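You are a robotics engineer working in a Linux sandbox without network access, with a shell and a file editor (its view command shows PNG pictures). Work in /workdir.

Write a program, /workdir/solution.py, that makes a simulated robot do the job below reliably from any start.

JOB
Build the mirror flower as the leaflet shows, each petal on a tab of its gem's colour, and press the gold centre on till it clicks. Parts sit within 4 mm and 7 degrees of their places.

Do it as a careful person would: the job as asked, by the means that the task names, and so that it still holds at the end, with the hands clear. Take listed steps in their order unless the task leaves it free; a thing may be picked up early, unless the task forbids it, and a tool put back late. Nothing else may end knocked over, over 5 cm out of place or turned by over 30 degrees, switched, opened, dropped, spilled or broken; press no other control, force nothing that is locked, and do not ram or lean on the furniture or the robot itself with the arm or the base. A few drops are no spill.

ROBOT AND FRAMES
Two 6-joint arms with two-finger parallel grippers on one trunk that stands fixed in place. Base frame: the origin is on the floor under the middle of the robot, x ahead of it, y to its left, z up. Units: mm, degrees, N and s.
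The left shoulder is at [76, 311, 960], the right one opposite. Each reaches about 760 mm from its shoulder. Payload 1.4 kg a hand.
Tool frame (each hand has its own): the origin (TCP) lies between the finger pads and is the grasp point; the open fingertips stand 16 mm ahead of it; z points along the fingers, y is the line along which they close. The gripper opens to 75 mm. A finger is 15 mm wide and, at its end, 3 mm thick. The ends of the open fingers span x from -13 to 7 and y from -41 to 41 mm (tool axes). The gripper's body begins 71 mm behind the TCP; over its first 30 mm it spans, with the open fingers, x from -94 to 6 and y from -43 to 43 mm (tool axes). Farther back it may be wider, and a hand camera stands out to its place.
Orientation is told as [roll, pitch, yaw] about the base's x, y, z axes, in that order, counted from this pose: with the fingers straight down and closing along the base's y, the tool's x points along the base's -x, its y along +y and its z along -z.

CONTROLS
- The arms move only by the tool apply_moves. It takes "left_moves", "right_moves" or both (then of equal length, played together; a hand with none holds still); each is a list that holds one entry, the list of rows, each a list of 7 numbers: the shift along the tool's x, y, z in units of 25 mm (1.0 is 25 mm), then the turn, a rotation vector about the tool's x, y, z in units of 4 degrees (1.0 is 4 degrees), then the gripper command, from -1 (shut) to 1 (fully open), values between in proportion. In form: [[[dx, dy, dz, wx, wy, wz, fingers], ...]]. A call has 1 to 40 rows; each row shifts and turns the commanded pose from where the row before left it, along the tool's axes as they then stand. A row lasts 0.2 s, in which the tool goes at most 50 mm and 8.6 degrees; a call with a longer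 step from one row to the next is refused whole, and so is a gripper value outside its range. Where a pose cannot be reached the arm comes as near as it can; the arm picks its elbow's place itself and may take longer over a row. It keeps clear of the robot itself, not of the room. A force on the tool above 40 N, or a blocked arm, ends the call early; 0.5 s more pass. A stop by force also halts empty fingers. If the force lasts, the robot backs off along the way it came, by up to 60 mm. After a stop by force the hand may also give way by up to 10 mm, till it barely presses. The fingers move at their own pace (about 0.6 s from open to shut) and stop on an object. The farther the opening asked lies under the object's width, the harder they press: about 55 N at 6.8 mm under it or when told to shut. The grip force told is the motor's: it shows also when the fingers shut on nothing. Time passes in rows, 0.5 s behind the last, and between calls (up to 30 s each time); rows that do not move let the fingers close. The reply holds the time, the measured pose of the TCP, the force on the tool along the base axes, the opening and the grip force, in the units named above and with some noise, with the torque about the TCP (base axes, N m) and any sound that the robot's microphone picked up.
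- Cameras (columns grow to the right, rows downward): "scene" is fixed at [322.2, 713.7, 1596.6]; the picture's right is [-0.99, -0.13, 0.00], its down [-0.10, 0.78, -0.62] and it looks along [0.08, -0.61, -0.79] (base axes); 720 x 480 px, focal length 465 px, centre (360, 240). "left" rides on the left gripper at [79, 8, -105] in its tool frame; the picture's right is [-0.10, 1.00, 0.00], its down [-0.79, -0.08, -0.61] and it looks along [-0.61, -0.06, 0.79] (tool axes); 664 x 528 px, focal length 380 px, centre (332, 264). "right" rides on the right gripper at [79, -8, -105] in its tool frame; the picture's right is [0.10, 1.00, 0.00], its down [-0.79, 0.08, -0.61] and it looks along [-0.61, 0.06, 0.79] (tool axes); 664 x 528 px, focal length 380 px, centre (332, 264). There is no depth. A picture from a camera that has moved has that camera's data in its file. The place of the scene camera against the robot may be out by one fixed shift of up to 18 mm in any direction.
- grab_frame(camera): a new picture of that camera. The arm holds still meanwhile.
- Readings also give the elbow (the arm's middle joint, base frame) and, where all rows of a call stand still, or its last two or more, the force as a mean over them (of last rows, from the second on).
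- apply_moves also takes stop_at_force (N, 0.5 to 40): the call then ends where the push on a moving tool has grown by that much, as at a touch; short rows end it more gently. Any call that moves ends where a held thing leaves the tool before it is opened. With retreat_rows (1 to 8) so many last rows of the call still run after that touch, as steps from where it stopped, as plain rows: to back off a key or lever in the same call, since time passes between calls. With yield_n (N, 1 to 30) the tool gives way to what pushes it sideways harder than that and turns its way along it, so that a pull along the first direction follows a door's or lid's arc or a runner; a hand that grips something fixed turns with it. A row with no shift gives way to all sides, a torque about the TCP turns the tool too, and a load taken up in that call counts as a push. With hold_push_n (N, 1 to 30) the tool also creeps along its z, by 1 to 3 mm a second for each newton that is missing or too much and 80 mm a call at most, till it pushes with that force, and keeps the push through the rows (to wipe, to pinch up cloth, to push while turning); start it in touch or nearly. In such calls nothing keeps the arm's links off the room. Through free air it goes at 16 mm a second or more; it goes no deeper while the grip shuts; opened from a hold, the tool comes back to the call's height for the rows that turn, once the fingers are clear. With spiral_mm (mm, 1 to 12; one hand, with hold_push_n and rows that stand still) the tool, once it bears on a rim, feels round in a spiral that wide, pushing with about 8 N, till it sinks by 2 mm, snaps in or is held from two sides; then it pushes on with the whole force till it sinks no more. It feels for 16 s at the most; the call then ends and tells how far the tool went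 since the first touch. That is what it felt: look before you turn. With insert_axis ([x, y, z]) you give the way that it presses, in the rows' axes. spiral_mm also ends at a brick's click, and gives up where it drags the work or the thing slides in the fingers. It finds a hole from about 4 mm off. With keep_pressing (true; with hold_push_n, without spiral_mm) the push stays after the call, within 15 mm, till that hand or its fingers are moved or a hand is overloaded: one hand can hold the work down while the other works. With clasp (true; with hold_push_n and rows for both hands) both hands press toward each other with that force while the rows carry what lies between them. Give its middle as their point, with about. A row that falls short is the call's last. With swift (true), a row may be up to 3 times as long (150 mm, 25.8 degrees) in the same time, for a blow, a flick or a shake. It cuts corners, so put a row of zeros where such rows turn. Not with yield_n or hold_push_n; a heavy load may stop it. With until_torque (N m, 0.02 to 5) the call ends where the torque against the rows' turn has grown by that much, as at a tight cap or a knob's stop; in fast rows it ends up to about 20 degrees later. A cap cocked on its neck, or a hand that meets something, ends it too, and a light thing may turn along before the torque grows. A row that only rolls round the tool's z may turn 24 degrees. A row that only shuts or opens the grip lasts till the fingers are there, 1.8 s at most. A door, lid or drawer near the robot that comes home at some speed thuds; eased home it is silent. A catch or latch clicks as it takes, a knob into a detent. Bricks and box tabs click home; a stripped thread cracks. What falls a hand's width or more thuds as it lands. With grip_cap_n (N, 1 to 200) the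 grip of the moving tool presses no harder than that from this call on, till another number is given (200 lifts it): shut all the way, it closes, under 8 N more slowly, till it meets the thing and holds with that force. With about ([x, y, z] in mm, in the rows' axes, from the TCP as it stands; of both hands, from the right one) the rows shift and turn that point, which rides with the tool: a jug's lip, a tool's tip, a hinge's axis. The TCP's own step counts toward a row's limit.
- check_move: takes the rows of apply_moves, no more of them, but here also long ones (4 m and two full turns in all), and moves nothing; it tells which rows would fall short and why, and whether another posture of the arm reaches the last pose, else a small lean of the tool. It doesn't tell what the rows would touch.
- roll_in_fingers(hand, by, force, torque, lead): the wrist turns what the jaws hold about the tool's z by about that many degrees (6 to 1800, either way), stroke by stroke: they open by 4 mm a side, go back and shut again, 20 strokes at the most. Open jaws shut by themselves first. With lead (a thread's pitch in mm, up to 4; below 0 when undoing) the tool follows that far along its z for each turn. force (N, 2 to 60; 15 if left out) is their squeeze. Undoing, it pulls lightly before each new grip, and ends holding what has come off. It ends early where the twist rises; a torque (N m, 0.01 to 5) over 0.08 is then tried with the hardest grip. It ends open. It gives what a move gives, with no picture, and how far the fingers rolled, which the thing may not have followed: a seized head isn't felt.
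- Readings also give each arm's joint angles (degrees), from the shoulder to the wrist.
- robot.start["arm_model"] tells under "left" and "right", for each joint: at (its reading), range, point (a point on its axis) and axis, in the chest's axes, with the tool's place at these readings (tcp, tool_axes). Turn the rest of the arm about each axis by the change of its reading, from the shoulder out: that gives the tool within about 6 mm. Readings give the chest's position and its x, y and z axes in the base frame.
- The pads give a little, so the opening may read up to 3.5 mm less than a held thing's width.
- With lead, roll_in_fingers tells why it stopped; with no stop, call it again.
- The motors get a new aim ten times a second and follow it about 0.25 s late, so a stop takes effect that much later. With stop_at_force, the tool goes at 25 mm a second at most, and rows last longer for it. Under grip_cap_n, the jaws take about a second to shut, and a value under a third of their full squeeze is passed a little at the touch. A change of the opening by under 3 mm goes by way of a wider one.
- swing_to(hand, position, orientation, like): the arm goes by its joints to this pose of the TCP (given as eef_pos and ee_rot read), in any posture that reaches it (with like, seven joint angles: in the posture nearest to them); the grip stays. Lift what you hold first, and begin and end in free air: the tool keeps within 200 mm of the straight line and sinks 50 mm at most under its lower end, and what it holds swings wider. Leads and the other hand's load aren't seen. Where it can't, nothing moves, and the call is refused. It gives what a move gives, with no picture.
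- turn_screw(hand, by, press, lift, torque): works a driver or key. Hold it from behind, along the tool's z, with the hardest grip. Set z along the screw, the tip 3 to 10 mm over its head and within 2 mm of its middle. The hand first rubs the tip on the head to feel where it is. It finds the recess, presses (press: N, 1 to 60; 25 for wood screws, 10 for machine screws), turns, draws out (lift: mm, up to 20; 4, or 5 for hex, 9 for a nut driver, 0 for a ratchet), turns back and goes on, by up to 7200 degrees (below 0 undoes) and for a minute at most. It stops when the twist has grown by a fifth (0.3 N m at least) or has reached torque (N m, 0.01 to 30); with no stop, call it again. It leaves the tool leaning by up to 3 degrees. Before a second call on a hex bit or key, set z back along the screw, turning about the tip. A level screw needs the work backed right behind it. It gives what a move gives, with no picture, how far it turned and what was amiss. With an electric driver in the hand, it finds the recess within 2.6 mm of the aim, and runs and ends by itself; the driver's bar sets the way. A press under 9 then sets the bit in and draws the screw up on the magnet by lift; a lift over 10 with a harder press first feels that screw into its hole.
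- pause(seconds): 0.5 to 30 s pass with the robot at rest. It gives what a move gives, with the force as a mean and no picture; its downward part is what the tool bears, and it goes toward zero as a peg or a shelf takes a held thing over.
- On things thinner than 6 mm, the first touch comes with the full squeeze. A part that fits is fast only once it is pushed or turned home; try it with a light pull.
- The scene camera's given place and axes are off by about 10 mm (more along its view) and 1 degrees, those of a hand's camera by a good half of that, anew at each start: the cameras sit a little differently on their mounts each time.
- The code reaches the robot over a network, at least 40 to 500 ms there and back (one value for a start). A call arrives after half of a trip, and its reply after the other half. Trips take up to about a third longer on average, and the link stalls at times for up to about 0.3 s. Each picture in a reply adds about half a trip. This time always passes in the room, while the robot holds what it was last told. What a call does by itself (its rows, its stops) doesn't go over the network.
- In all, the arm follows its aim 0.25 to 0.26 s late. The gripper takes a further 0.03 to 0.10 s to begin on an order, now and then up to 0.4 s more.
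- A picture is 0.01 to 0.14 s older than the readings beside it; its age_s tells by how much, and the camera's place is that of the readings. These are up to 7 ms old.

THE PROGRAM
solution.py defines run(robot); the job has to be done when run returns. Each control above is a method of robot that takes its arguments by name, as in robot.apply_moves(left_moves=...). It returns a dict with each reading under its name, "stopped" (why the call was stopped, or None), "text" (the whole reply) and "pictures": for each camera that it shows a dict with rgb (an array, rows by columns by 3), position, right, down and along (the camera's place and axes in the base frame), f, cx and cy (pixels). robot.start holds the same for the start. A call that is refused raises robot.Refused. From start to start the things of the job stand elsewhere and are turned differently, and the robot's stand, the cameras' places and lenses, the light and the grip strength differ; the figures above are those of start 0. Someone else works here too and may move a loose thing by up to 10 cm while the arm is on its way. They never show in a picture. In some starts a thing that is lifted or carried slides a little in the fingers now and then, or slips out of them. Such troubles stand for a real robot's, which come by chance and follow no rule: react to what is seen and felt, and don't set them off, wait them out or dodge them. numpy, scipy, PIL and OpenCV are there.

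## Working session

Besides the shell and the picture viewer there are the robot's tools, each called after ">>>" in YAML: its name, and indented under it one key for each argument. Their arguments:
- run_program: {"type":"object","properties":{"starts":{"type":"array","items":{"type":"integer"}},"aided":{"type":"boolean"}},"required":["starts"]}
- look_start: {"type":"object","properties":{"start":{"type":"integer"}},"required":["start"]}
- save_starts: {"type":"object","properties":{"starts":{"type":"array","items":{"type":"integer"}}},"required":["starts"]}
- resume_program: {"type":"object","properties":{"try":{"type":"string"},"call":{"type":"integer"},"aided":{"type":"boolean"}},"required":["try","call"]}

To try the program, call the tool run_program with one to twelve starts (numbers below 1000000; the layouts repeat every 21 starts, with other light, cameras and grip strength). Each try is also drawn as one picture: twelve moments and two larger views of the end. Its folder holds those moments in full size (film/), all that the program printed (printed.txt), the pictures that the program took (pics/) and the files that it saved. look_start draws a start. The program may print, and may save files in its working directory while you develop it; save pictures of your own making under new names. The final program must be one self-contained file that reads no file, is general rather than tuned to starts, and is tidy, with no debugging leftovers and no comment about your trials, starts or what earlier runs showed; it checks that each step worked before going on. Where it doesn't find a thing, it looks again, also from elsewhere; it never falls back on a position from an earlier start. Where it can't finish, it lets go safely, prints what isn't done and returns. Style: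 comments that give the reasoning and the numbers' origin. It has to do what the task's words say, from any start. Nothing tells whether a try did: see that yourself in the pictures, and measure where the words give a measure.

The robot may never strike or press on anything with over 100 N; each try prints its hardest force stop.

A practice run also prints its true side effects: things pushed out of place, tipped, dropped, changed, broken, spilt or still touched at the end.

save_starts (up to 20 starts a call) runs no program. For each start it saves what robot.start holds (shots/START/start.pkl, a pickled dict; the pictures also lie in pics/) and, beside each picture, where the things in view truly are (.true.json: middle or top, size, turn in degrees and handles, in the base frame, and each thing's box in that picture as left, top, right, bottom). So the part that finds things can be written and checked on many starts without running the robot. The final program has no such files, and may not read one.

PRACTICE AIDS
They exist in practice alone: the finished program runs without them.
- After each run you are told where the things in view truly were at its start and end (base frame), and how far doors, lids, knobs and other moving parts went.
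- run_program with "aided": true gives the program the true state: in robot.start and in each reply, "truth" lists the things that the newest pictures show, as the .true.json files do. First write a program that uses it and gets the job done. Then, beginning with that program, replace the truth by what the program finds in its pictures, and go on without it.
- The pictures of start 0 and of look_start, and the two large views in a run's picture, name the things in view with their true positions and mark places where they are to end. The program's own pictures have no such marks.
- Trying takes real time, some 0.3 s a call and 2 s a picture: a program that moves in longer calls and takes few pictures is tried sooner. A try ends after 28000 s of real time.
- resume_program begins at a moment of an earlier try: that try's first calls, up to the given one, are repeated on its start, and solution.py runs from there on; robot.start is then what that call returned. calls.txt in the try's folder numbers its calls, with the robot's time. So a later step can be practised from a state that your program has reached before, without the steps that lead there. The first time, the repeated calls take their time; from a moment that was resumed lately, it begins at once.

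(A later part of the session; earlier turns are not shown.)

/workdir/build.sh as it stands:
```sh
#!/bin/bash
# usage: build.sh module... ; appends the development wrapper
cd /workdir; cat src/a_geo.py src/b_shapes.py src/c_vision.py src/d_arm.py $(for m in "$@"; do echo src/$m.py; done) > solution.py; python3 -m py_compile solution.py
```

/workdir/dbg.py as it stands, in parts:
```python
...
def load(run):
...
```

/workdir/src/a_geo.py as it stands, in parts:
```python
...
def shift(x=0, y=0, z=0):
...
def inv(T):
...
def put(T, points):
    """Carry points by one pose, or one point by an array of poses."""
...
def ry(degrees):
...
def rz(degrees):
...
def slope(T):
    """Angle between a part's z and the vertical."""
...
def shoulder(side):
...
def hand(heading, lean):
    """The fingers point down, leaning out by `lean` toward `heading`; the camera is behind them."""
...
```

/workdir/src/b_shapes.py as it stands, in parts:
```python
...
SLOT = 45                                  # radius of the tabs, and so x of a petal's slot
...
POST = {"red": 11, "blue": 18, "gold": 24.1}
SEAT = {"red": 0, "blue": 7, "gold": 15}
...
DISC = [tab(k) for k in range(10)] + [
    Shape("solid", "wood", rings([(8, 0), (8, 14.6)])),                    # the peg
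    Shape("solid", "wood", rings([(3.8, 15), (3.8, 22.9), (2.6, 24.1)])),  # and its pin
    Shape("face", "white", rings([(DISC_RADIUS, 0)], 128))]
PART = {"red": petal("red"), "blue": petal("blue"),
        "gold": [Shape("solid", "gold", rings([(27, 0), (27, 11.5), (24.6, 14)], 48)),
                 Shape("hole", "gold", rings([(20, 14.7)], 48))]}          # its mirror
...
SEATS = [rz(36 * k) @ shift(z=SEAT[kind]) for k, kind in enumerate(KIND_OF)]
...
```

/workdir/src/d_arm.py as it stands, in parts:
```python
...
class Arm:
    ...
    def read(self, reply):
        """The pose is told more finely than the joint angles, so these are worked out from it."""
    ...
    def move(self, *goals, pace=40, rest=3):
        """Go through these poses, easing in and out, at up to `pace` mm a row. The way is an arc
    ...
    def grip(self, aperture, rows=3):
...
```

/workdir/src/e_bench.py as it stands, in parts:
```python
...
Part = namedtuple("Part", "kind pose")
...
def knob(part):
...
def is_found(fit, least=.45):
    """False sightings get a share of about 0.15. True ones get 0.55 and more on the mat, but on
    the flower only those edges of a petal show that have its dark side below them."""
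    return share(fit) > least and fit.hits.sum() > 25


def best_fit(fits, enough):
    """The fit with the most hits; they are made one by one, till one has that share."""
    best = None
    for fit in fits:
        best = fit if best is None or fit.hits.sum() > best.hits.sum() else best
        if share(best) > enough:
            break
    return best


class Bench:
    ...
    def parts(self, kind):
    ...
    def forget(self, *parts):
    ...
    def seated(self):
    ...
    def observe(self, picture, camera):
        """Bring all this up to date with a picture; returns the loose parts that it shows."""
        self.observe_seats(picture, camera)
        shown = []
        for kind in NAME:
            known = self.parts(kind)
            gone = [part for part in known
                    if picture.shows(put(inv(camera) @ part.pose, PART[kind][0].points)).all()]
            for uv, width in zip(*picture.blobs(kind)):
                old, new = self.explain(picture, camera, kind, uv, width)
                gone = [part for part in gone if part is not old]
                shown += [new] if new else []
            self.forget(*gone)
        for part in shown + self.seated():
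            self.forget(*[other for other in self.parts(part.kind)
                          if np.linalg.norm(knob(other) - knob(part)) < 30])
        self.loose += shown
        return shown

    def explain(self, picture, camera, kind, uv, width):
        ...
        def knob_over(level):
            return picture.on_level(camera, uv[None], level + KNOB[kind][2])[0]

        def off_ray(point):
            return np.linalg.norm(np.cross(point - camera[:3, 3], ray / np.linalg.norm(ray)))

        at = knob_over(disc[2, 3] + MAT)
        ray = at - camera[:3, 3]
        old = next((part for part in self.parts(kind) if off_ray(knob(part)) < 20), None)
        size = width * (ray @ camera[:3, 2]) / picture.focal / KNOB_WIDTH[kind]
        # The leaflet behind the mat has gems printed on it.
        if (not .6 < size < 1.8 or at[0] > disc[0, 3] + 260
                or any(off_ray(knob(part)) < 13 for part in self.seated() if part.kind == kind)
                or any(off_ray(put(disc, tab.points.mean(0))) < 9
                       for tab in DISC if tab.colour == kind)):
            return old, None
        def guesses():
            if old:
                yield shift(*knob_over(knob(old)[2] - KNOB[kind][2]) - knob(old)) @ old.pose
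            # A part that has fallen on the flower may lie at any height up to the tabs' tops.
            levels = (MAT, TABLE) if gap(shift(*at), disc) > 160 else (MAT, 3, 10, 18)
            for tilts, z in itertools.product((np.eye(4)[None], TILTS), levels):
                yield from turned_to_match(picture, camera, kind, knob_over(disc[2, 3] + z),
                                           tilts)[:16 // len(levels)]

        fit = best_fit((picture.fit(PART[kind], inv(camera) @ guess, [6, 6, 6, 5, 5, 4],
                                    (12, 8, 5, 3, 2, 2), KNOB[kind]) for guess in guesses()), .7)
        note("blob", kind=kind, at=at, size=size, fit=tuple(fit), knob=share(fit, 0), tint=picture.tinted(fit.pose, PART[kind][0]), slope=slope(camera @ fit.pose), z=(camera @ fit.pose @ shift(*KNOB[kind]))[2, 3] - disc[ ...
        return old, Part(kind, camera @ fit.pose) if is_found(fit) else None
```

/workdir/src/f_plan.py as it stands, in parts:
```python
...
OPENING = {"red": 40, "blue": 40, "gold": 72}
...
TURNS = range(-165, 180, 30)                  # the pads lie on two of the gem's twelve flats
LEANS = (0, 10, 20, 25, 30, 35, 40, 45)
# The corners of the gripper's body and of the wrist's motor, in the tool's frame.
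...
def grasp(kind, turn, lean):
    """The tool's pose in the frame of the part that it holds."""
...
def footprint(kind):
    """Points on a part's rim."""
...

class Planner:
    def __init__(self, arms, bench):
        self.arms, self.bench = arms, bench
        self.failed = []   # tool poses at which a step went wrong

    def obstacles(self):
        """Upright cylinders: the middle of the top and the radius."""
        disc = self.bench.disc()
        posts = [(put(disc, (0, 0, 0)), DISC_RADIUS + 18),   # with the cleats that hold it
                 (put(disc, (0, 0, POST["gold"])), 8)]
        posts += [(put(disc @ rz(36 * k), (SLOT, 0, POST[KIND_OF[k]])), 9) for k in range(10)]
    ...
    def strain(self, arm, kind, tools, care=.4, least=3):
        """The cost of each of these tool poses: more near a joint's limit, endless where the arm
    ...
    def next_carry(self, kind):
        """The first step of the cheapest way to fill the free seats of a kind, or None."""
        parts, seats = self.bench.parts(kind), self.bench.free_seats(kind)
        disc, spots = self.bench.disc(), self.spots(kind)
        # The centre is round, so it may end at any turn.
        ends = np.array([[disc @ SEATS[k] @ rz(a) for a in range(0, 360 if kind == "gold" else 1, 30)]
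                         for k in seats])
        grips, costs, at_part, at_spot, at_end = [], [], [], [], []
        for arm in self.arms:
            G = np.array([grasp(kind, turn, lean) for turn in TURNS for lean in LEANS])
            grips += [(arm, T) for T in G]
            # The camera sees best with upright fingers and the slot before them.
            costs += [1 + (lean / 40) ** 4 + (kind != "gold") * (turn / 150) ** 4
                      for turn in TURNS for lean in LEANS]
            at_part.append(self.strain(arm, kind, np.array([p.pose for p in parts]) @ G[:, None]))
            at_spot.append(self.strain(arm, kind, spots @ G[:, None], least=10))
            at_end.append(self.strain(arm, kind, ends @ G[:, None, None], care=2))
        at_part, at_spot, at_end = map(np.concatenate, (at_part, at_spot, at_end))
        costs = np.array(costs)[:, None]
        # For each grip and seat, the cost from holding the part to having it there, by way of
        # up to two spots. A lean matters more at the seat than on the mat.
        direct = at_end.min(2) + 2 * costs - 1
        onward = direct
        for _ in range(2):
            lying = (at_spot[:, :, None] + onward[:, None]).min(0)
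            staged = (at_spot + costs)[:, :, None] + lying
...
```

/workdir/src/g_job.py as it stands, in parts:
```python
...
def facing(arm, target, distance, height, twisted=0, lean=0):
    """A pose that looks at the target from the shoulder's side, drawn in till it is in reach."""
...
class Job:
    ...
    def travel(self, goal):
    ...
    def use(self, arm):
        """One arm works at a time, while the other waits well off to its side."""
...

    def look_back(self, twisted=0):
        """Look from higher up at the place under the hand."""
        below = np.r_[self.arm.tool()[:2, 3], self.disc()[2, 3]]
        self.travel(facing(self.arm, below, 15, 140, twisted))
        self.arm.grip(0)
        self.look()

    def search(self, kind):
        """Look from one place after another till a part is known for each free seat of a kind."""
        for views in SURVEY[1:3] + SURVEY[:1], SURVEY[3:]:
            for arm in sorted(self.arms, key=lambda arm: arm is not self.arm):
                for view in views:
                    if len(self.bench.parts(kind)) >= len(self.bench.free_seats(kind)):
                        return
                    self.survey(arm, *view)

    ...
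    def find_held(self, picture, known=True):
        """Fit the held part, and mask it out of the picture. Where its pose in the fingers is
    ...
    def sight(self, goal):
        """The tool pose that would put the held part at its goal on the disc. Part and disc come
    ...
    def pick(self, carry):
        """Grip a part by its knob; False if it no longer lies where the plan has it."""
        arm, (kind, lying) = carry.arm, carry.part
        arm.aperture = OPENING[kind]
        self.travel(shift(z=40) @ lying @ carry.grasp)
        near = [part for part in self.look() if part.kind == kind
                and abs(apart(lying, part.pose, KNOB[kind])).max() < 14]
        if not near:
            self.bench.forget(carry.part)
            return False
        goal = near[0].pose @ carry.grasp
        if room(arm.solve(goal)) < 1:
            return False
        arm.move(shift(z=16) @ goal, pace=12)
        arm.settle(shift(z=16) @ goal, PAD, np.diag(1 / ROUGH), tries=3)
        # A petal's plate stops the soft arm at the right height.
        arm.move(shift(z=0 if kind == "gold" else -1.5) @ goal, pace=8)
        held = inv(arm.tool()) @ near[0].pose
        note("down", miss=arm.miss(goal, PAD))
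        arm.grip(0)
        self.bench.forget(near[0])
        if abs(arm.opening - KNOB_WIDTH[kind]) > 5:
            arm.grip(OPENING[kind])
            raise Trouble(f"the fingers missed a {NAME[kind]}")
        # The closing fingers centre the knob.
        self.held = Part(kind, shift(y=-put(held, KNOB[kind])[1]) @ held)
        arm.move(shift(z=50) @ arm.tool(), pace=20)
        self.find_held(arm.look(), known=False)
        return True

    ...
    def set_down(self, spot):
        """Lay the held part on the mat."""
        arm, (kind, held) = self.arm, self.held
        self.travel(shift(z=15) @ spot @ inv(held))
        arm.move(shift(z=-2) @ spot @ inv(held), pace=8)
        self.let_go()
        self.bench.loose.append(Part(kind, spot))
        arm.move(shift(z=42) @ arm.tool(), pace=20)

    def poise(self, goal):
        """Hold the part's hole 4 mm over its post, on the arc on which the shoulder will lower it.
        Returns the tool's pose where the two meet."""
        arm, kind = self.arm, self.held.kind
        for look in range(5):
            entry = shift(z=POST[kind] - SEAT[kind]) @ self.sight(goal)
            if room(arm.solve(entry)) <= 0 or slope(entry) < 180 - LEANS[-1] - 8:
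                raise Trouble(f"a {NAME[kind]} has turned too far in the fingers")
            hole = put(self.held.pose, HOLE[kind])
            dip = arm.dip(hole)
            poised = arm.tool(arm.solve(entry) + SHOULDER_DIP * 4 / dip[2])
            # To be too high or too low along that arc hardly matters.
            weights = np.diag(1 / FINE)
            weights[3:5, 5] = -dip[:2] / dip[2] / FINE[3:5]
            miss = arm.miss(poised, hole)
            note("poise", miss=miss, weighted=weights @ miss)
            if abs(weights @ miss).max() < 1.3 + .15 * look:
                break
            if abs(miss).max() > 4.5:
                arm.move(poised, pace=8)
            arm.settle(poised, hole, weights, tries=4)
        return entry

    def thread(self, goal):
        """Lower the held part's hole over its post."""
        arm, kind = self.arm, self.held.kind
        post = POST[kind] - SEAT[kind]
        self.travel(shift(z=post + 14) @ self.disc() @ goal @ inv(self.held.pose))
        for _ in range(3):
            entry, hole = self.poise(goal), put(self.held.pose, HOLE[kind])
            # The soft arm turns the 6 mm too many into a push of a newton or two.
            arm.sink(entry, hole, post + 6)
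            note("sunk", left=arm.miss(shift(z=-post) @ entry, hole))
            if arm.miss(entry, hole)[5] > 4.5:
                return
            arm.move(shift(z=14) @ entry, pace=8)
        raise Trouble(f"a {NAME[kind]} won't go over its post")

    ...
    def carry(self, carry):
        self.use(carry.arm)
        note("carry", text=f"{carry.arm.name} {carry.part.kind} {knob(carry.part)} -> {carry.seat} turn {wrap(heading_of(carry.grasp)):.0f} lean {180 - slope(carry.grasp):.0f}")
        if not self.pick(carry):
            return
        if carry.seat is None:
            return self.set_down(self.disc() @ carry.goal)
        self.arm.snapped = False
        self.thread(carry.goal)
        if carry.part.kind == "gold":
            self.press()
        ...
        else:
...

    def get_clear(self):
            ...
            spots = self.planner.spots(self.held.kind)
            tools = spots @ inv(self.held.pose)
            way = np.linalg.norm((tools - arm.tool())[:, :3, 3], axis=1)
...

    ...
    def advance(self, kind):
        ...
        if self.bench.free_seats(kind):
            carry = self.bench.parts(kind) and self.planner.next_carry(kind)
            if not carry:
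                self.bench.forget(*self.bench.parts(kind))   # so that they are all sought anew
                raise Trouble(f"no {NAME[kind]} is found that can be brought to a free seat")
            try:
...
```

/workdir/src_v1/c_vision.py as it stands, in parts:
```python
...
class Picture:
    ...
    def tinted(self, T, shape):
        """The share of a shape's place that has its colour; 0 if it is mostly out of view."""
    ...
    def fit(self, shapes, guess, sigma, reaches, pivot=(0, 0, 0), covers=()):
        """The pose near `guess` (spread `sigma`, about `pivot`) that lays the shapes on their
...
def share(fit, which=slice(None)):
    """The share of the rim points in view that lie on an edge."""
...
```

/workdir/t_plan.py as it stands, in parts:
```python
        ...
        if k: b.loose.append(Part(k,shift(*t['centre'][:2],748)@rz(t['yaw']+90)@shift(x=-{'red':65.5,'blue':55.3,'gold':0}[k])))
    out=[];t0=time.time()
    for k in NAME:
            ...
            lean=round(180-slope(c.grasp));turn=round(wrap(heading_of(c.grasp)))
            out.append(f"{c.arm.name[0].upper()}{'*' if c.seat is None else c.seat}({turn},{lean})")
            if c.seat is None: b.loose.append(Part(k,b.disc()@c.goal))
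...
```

```bash
cd /workdir; python3 - <<'EOF'
def sub(f,a,b):
    s=open(f).read(); assert s.count(a)==1,(f,a,s.count(a)); open(f,'w').write(s.replace(a,b))
B='src/b_shapes.py';A,D,E,F,G=['src/%s.py'%n for n in('a_geo','d_arm','e_bench','f_plan','g_job')]
sub(E,'''    """The fit with the most hits; they are made one by one, till one has that share."""''','''    """Fits are made one by one, the likeliest first, till one has that share. A later one has to
    have clearly more hits to be taken."""''')
sub(E,'fit.hits.sum() > best.hits.sum()','fit.hits.sum() > 1.08 * best.hits.sum()')
sub(E,'''    """False sightings get a share of about 0.15. True ones get 0.55 and more on the mat, but on
    the flower only those edges of a petal show that have its dark side below them."""''','''    """False sightings get a share of 0.15 to 0.35. True ones get 0.55 and more on the mat, but on
    the flower only those edges of a petal show that have its dark side below them."""''')
sub(E,'''                shown += [new] if new else []
''','''                if new:
                    shown.append(new)
                    self.forget(old)
''')
sub(E,'''        old = next((part for part in self.parts(kind) if off_ray(knob(part)) < 20), None)
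''','''        doubt = .05 * np.linalg.norm(ray)   # a ray may be out by up to 3 degrees
        old = min((part for part in self.parts(kind) if off_ray(knob(part)) < 10 + doubt),
                  key=lambda part: off_ray(knob(part)), default=None)
        fixed = [knob(part) for part in self.seated() if part.kind == kind]
        fixed += [put(disc, tab.points.mean(0)) for tab in DISC if tab.colour == kind]
''')
sub(E,'''        if (not .6 < size < 1.8 or at[0] > disc[0, 3] + 260
                or any(off_ray(knob(part)) < 13 for part in self.seated() if part.kind == kind)
                or any(off_ray(put(disc, tab.points.mean(0))) < 9
                       for tab in DISC if tab.colour == kind)):''','''        if (not .6 < size < 1.8 or at[0] > disc[0, 3] + 260
                or any(off_ray(point) < max(doubt, 10) for point in fixed)):''')
sub(E,'''        return old, Part(kind, camera @ fit.pose) if is_found(fit) else None''','''        found = is_found(fit) and picture.tinted(fit.pose, PART[kind][0]) > .33
        return old, Part(kind, camera @ fit.pose) if found else None''')
sub(E,'[:16 // len(levels)]','[:12 // len(levels)]')

sub(F,'LEANS = (0, 10, 20, 25, 30, 35, 40, 45)','''LEANS = (0, 10, 20, 25, 30, 35, 40, 45, 50, 60)
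# With more lean than this against a held part, the camera sees it too flat to place it by, and
# comes too low. The greater leans serve to fetch a part that lies far off or tilted away.
STEEPEST = 45
# To reach a far seat, a petal may go on tip first, tilted so much. Its tab is then 5 mm into the
# slot when the tip touches down, and let go it drops home.
TIP_FIRST = 10''')
sub(F,'''

class Planner:''','''

def laying(kind, grip):
    """The tool's pose, from a spot on the mat, at which it lays a part down there. A part that is
    held at too great a lean goes down edge first."""
    tool = grip @ ry(max(180 - slope(grip) - STEEPEST, 0))
    return shift(z=-put(tool @ inv(grip), footprint(kind))[:, 2].min()) @ tool


class Planner:''')
s=open(F).read()
i=s.index('        # The centre is round, so');j=s.index('        at_part, at_spot, at_end = map(')
s=s[:i]+'''        # The ways to meet a seat, and what they cost. The centre is round, so any turn will do.
        if kind == "gold":
            manners, extra = [rz(a) for a in range(0, 360, 30)], 0
        else:
            manners, extra = [np.eye(4), shift(SLOT) @ ry(-TIP_FIRST) @ shift(-SLOT)], [0, 3]
        ends = disc @ np.array(SEATS)[seats, None] @ np.array(manners)
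        turns, leans = np.array(list(itertools.product(TURNS, LEANS))).T
        G = np.array([grasp(kind, *angles) for angles in zip(turns, leans)])
        laid = np.array([laying(kind, T) for T in G])
        grips, costs, at_part, at_spot, at_end = [], [], [], [], []
        for arm in self.arms:
            grips += [(arm, T) for T in G]
            # The camera sees best with upright fingers and the slot before them.
            costs += list(1 + (leans / 40) ** 4 + (kind != "gold") * (turns / 150) ** 4)
            at_part.append(self.strain(arm, kind, np.array([p.pose for p in parts]) @ G[:, None]))
            at_spot.append(self.strain(arm, kind, spots @ laid[:, None], least=10))
            at_end.append(self.strain(arm, kind, ends @ G[:, None, None], care=2) + extra)
            at_end[-1][leans > STEEPEST] = np.inf
'''+s[j:]
open(F,'w').write(s)

s=open(G).read()
i=s.index('    def look_back(');j=s.index('    def search(')
s=s[:i]+'''    def look_at(self, place, *view):
        self.travel(facing(self.arm, np.r_[place[:2], self.disc()[2, 3]], *view))
        self.arm.grip(0)
        self.look()

    def look_back(self, twisted=0):
        """Look from higher up at the place under the hand."""
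        self.look_at(self.arm.tool()[:3, 3], 15, 140, twisted, 10)

'''+s[j:]
open(G,'w').write(s)
sub(G,'''        self.find_held(arm.look(), known=False)
        return True''','''        return True''')
sub(G,'''        self.arm.snapped = False
''','''        self.find_held(self.arm.look(), known=False)
''')
sub(G,'''        arm.aperture = OPENING[kind]
''','''        arm.aperture, arm.snapped = OPENING[kind], False
''')
sub(G,'''        self.travel(shift(z=15) @ spot @ inv(held))
        arm.move(shift(z=-2) @ spot @ inv(held), pace=8)
''','''        tool = spot @ laying(kind, inv(held))
        self.travel(shift(z=15) @ tool)
        arm.move(shift(z=-2) @ tool, pace=8)
''')
sub(G,'tools = spots @ inv(self.held.pose)','tools = spots @ laying(self.held.kind, inv(self.held.pose))')
sub(G,'slope(entry) < 180 - LEANS[-1] - 8','180 - slope(entry) > STEEPEST + TIP_FIRST + 5')
sub(G,'''            entry = shift(z=POST[kind] - SEAT[kind]) @ self.sight(goal)
''','''            entry = shift(*-short, POST[kind] - SEAT[kind]) @ self.sight(goal)
''')
sub(G,'''        for look in range(5):
''','''        # A petal that bears on its tab's roof pushes the soft wrist outward, so aim a little short.
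        outward = (arm.tool()[:3, 3] - shoulder(arm.side))[:2]
        short = .5 * (kind != "gold") * outward / np.linalg.norm(outward)
        for look in range(5):
''')
sub(G,'[5] > 4.5:','[5] > 3.5:')
sub(G,'''            carry = self.bench.parts(kind) and self.planner.next_carry(kind)
            if not carry:
                self.bench.forget(*self.bench.parts(kind))   # so that they are all sought anew
''','''            carry = self.planner.next_carry(kind)
            if not carry:
                for part in self.bench.parts(kind):   # a far view may have misled
                    self.use(self.arms[int(knob(part)[1] < 0)])
                    self.look_at(knob(part), 60, 140, 0, 25)
''')
sub(F,'''        disc, spots = self.bench.disc(), self.spots(kind)
''','''        if not parts:
            return None
        disc, spots = self.bench.disc(), self.spots(kind)
''')
sub(G,'lean {180 - slope(carry.grasp):.0f}")','lean {180 - slope(carry.grasp):.0f} tilt {slope(carry.goal):.0f}/{slope(carry.part.pose):.0f}")')
sub('t_plan.py','({turn},{lean})")','({turn},{lean}{",T" if slope(c.goal)>1 else ""})")')
sub('t_plan.py',"    out=[];t0","    if n==7: b.loose=[Part(p.kind,shift(675,-409,749)@ry(17)@rz(174+90)@shift(x=-55.3)) if abs(knob(p)[0]-675)<20 and p.kind=='blue' else p for p in b.loose]\n    out=[];t0")
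EOF
./build.sh e_bench f_plan g_job dev; python3 t_plan.py 14 7 5 2; cat shots/14/pics/000_scene.true.json | python3 -c "
import json,sys
for t in json.load(sys.stdin)['things']: print(t['name'],t['centre'],t['yaw'])"
```

```text
14 (617, -50) 10 L2(-75,45) L4(-135,35) L6(105,40) R*(-165,40) L*(15,50) R0(45,45,T) R8(105,40) | R9(45,45) R3(-75,40) R5(-105,25) R7(105,30) NO blue | R10(75,35) | 5.0
7 (517, -100) 11 L4(105,25) L6(75,35) R0(45,35) R*(-75,25) R2(-45,25) L*(75,10) R8(45,20) | R7(45,0) R5(-45,0) R3(-15,20) R1(-15,30) R*(75,60) R9(45,20) | R10(105,0) | 6.3
5 (517, 50) 11 L4(-75,0) L6(75,10) L2(-45,20) L0(-15,35) L8(45,35) | R7(75,25) R5(-105,30) R9(75,35) R*(75,0) L1(-45,25) R*(-15,40) L3(-45,0) | R10(-165,30) | 6.5
2 (467, -50) 11 L4(75,10) L2(-45,20) L6(45,20) R8(-15,0) L0(-45,35) | R5(-45,0) R7(45,0) R1(-15,25) R3(-105,30) R9(135,25) | R10(-75,0) | 5.8
large flower petal [526.0, 382.0, 756.0] 127.0
large flower petal [515.0, 253.0, 758.0] 7.0
large flower petal [519.0, 144.0, 758.0] 90.0
large flower petal [716.0, 321.0, 758.0] -102.0
large flower petal [668.0, 156.0, 758.0] 50.0
small flower petal [548.0, -244.0, 758.0] -100.0
small flower petal [540.0, -326.0, 758.0] 85.0
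small flower petal [689.0, -449.0, 758.0] -149.0
small flower petal [576.0, -448.0, 758.0] 6.0
small flower petal [741.0, -330.0, 758.0] -101.0
gold flower centre [472.0, -491.0, 751.0] -146.0
```

```bash
cd /workdir; ls; wc -l src/*; cat build.sh; cat src/a_geo.py src/b_shapes.py
```

```text
__pycache__
an3.pkl
an3.py
an4.py
arm0.py
blobs.pkl
build.sh
dbg.py
disc_fit.pkl
fing3.pkl
fing4.pkl
fingcams.pkl
fingcams2.pkl
gridfit.pkl
mont.py
nudges.pkl
old
pics
replay.py
runs
shots
show.py
solution.py
src
src_v1
start0
t1.py
t10.py
t11.py
t2.py
t3.py
t4.py
t5.py
t6.py
t7.py
t8.py
t9.py
t_plan.py
v
v.png
vis1.py
  143 src/a_geo.py
   87 src/b_shapes.py
  190 src/c_vision.py
  289 src/d_arm.py
   29 src/dev.py
  187 src/e_bench.py
  154 src/f_plan.py
  346 src/g_job.py
  174 src/x1.py
    1 src/x2.py
   20 src/x3.py
 1620 total
#!/bin/bash
# usage: build.sh module... ; appends the development wrapper
cd /workdir; cat src/a_geo.py src/b_shapes.py src/c_vision.py src/d_arm.py $(for m in "$@"; do echo src/$m.py; done) > solution.py; python3 -m py_compile solution.py
import itertools
from collections import namedtuple

import cv2
import numpy as np
from scipy.optimize import linear_sum_assignment
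from scipy.spatial.transform import Rotation

# ---------------------------------------------------------------------------------------------
# Poses are 4 x 4 matrices in mm; a twist is a turn vector in degrees and then a shift.
# ---------------------------------------------------------------------------------------------


def pose(turn=np.eye(3), at=(0, 0, 0)):
    T = np.eye(4)
    T[:3, :3], T[:3, 3] = turn, at
    return T


def shift(x=0, y=0, z=0):
    return pose(at=(x, y, z))


def inv(T):
    return pose(T[:3, :3].T, -T[:3, :3].T @ T[:3, 3])


def put(T, points):
    """Carry points by one pose, or one point by an array of poses."""
    return np.asarray(points, float) @ np.swapaxes(T[..., :3, :3], -1, -2) + T[..., :3, 3]


def about(axis, degrees):
    c, s = np.cos(np.radians(degrees)), np.sin(np.radians(degrees))
    i, j = (axis + 1) % 3, (axis + 2) % 3
    T = np.eye(4)
    T[i, i], T[i, j], T[j, i], T[j, j] = c, -s, s, c
    return T


def rx(degrees):
    return about(0, degrees)


def ry(degrees):
    return about(1, degrees)


def rz(degrees):
    return about(2, degrees)


def twist(v):
    return pose(Rotation.from_rotvec(v[:3], degrees=True).as_matrix(), v[3:6])


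def untwist(T):
    return np.r_[Rotation.from_matrix(T[:3, :3]).as_rotvec(degrees=True), T[:3, 3]]


def wrap(degrees):
    return (degrees + 180) % 360 - 180


def bearing(v):
    return np.degrees(np.arctan2(v[1], v[0]))


def slope(T):
    """Angle between a part's z and the vertical."""
    return np.degrees(np.arccos(np.clip(T[2, 2], -1, 1)))


def gap(A, B):
    """Level distance between the origins of two poses."""
    return np.hypot(*(A[:2, 3] - B[:2, 3]))


def slopes_of(f, x, step=1e-3):
    """Jacobian of f at x."""
    y = f(x)
    return np.array([(f(x + step * e) - y) / step for e in np.eye(len(x))]).T


# ---------------------------------------------------------------------------------------------
# The arm's six joints. Lengths and ranges are those of robot.start["arm_model"]; `side` is +1
# for the left arm and -1 for the right.
# ---------------------------------------------------------------------------------------------

DOWN = np.diag([-1., 1, -1, 1])
UPPER_ARM, FOREARM, FOREARM_OFFSET, WRIST = 264, 245, 60, 74
TCP_IN_WRIST = np.array([44, 0, 166.3])
# The ranges less some 5 degrees for the lead over friction. The elbow is straight at 14; below 28
# its friction alone can read as a force that stops the arm.
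LOWEST = np.array([-140, -80, 28, -84, 8, -113])
HIGHEST = np.array([140, 110, 165, 84, 172, 113])


def shoulder(side):
    return np.array([60., 300 * side, 960])


def hand(heading, lean):
    """The fingers point down, leaning out by `lean` toward `heading`; the camera is behind them."""
    return rz(heading) @ ry(-lean) @ DOWN


def heading_of(T):
    return bearing(T[:3, 1]) - 90


def forward(side, q):
    return (shift(*shoulder(side)) @ rz(-side * q[0]) @ shift(x=20) @ ry(q[1])
            @ shift(z=UPPER_ARM) @ ry(q[2]) @ shift(-FOREARM_OFFSET, 0, FOREARM) @ ry(q[3])
            @ shift(z=WRIST) @ rx(-side * (q[4] - 90)) @ rz(-side * q[5]) @ shift(*TCP_IN_WRIST))


def backward(side, T):
    """Joint angles with the elbow up, for one pose or an array of them. A pose out of reach
    gives angles at their limits."""
    x, y, z, at = (np.moveaxis(T[..., :3, n], -1, 0) for n in range(4))
    wrist = ((at - TCP_IN_WRIST[0] * x - TCP_IN_WRIST[2] * z).T - shoulder(side)).T
    swing = np.arctan2(wrist[1], wrist[0])
    c, s = np.cos(swing), np.sin(swing)
    pitch = np.arctan2(z[0] * c + z[1] * s, z[2]) % (2 * np.pi)
    r = np.hypot(wrist[0], wrist[1]) - WRIST * np.sin(pitch) - 20
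    h = wrist[2] - WRIST * np.cos(pitch)
    fore, kink = np.hypot(FOREARM, FOREARM_OFFSET), np.arctan2(FOREARM_OFFSET, FOREARM)
    cosine = (r * r + h * h - UPPER_ARM ** 2 - fore ** 2) / (2 * UPPER_ARM * fore)
    bend = np.maximum(np.arccos(np.clip(cosine, -1, 1)), np.radians(LOWEST[2]) - kink)
    upper = np.arctan2(r, h) - np.arctan2(fore * np.sin(bend), UPPER_ARM + fore * np.cos(bend))
    ahead = np.array([c * np.cos(pitch), s * np.cos(pitch), -np.sin(pitch)])
    angles = [-side * swing, upper, bend + kink, pitch - upper - bend - kink,
              np.pi / 2 + side * np.arcsin(np.clip(z[1] * c - z[0] * s, -1, 1)),
              side * np.arctan2((y * ahead).sum(0), (x * ahead).sum(0))]
    return np.degrees(np.stack(angles, -1)).clip(LOWEST, HIGHEST)


def room(links):
    """Degrees left to the nearest joint limit; 0 for a pose out of reach."""
    return np.minimum(links - LOWEST, HIGHEST - links).min(-1)


# ---------------------------------------------------------------------------------------------
# The kit and the fingers, as measured from camera pictures. A shape is a convex "solid", a flat
# "face" or a "hole" in a face; its colour tells it from its surroundings.
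# ---------------------------------------------------------------------------------------------

Shape = namedtuple("Shape", "kind colour points")

# The three kinds of part go by their colour, and are listed in the leaflet's order.
NAME = {"red": "large petal", "blue": "small petal", "gold": "gold centre"}
KIND_OF = ["red", "blue"] * 5 + ["gold"]   # seat k is the tab at 36 k degrees; the last is the peg
PLATE = 6                                  # a petal's thickness
SLOT = 45                                  # radius of the tabs, and so x of a petal's slot
# Heights above the disc: the top of the tab or peg, and the underside of the seated part.
POST = {"red": 11, "blue": 18, "gold": 24.1}
SEAT = {"red": 0, "blue": 7, "gold": 15}
# In a part's own frame: its hole, and the knob by which it is held (a petal's gem).
HOLE = {"red": (SLOT, 0, 0), "blue": (SLOT, 0, 0), "gold": (0, 0, 0)}
KNOB = {"red": (86, 0, 14), "blue": (72, 0, 14), "gold": (0, 0, 7)}
KNOB_WIDTH = {"red": 20, "blue": 20, "gold": 54}
MAT, TABLE = -10, -18                      # their tops against the disc's
MAT_REACH = np.array([[-177, -420], [153, 420]])   # the mat's corners, from the disc's middle
DISC_RADIUS = 130
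HALF_OUTLINE = {
    "red": [(14, 0), (19.8, 5.4), (27.4, 12.4), (35.2, 18.5), (43.4, 23.5), (51.6, 27.6),
            (60, 31.1), (68.1, 33.8), (76.3, 35.7), (82.2, 36.6), (87.2, 36.9), (92.2, 36.5),
            (97, 35.3), (101.2, 32.9), (104.2, 29.1), (106.4, 25.1), (106.9, 20.6), (106.8, 16.7),
            (110.3, 14.3), (113.5, 11.4), (115.7, 7.7), (116.8, 4), (117.2, 0)],
    "blue": [(14, 0), (19.9, 4.4), (27.6, 10.2), (35.6, 15.1), (43.7, 18.9), (51.9, 21.8),
             (58.1, 23.4), (64.1, 24.5), (69.1, 24.9), (73.5, 24.6), (78.1, 23.7), (82.2, 22.1),
             (86.4, 19.8), (90, 16.6), (92.9, 12.8), (94.9, 8.6), (96, 4.2), (96.4, 0)]}


def rings(profile, corners=24, x=0):
    """Points of a turned body with the given (radius, height) steps."""
    a = np.arange(corners) * 2 * np.pi / corners
    return np.vstack([np.c_[x + r * np.cos(a), r * np.sin(a), np.full(corners, z)]
                      for r, z in profile])


def oblong(length, width, z):
    return np.array([[SLOT + a * length / 2, b * width / 2, z]
                     for a, b in ((-1, -1), (1, -1), (1, 1), (-1, 1))])


def outline(colour, z):
    half = np.array(HALF_OUTLINE[colour])
    whole = np.vstack([half, half[-2:0:-1] * [1, -1]])
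    return np.c_[whole, np.full(len(whole), z)]


def tab(k, foot=0):
    """Its hipped roof steers a slot that is up to 2 mm off."""
    top = POST[KIND_OF[k]]
    body = np.vstack([oblong(18, 5, foot), oblong(18, 5, top - 3.55), oblong(14.6, 1.6, top)])
    return Shape("solid", KIND_OF[k], put(rz(36 * k), body))


def petal(colour):
    """x runs from the flower's middle through the slot to the gem; z = 0 is the underside."""
    gem = rings([(10.38, 6), (10.38, 16.4), (5.9, 20)], 12, KNOB[colour][0])
    return [Shape("solid", colour, gem), Shape("face", "grey", outline(colour, PLATE)),
            Shape("hole", "grey", oblong(18.75, 5.7, PLATE))]


def finger(side, opening):
    """One finger's outline as its hand's camera sees it, in the tool's frame."""
    edge = np.array([(6, 24.5, -60), (6.9, 23.2, -50.5), (6.9, 7.4, -13), (6.9, 2.5, 14.4),
                     (6, 0, 14.4), (-3.9, 0, 13.8), (-17, 0, 1.2), (-45, 0.7, -38.4),
                     (-60, 0.7, -60)])
    return Shape("face", "black", (edge + [0, opening / 2, 0]) * [1, side, 1])


DISC = [tab(k) for k in range(10)] + [
    Shape("solid", "wood", rings([(8, 0), (8, 14.6)])),                    # the peg
    Shape("solid", "wood", rings([(3.8, 15), (3.8, 22.9), (2.6, 24.1)])),  # and its pin
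    Shape("face", "white", rings([(DISC_RADIUS, 0)], 128))]
PART = {"red": petal("red"), "blue": petal("blue"),
        "gold": [Shape("solid", "gold", rings([(27, 0), (27, 11.5), (24.6, 14)], 48)),
                 Shape("hole", "gold", rings([(20, 14.7)], 48))]}          # its mirror
# What a part hides behind it.
BULK = {kind: [PART[kind][0]] + [Shape("solid", None, np.vstack([outline(kind, z)
                                                                  for z in (0, PLATE)]))
                                 for _ in range(kind != "gold")] for kind in NAME}
SEATS = [rz(36 * k) @ shift(z=SEAT[kind]) for k, kind in enumerate(KIND_OF)]
PALM = Shape("solid", "black", np.array(list(itertools.product((-60, 8), (-70, 70), (-75, -55)))))
```

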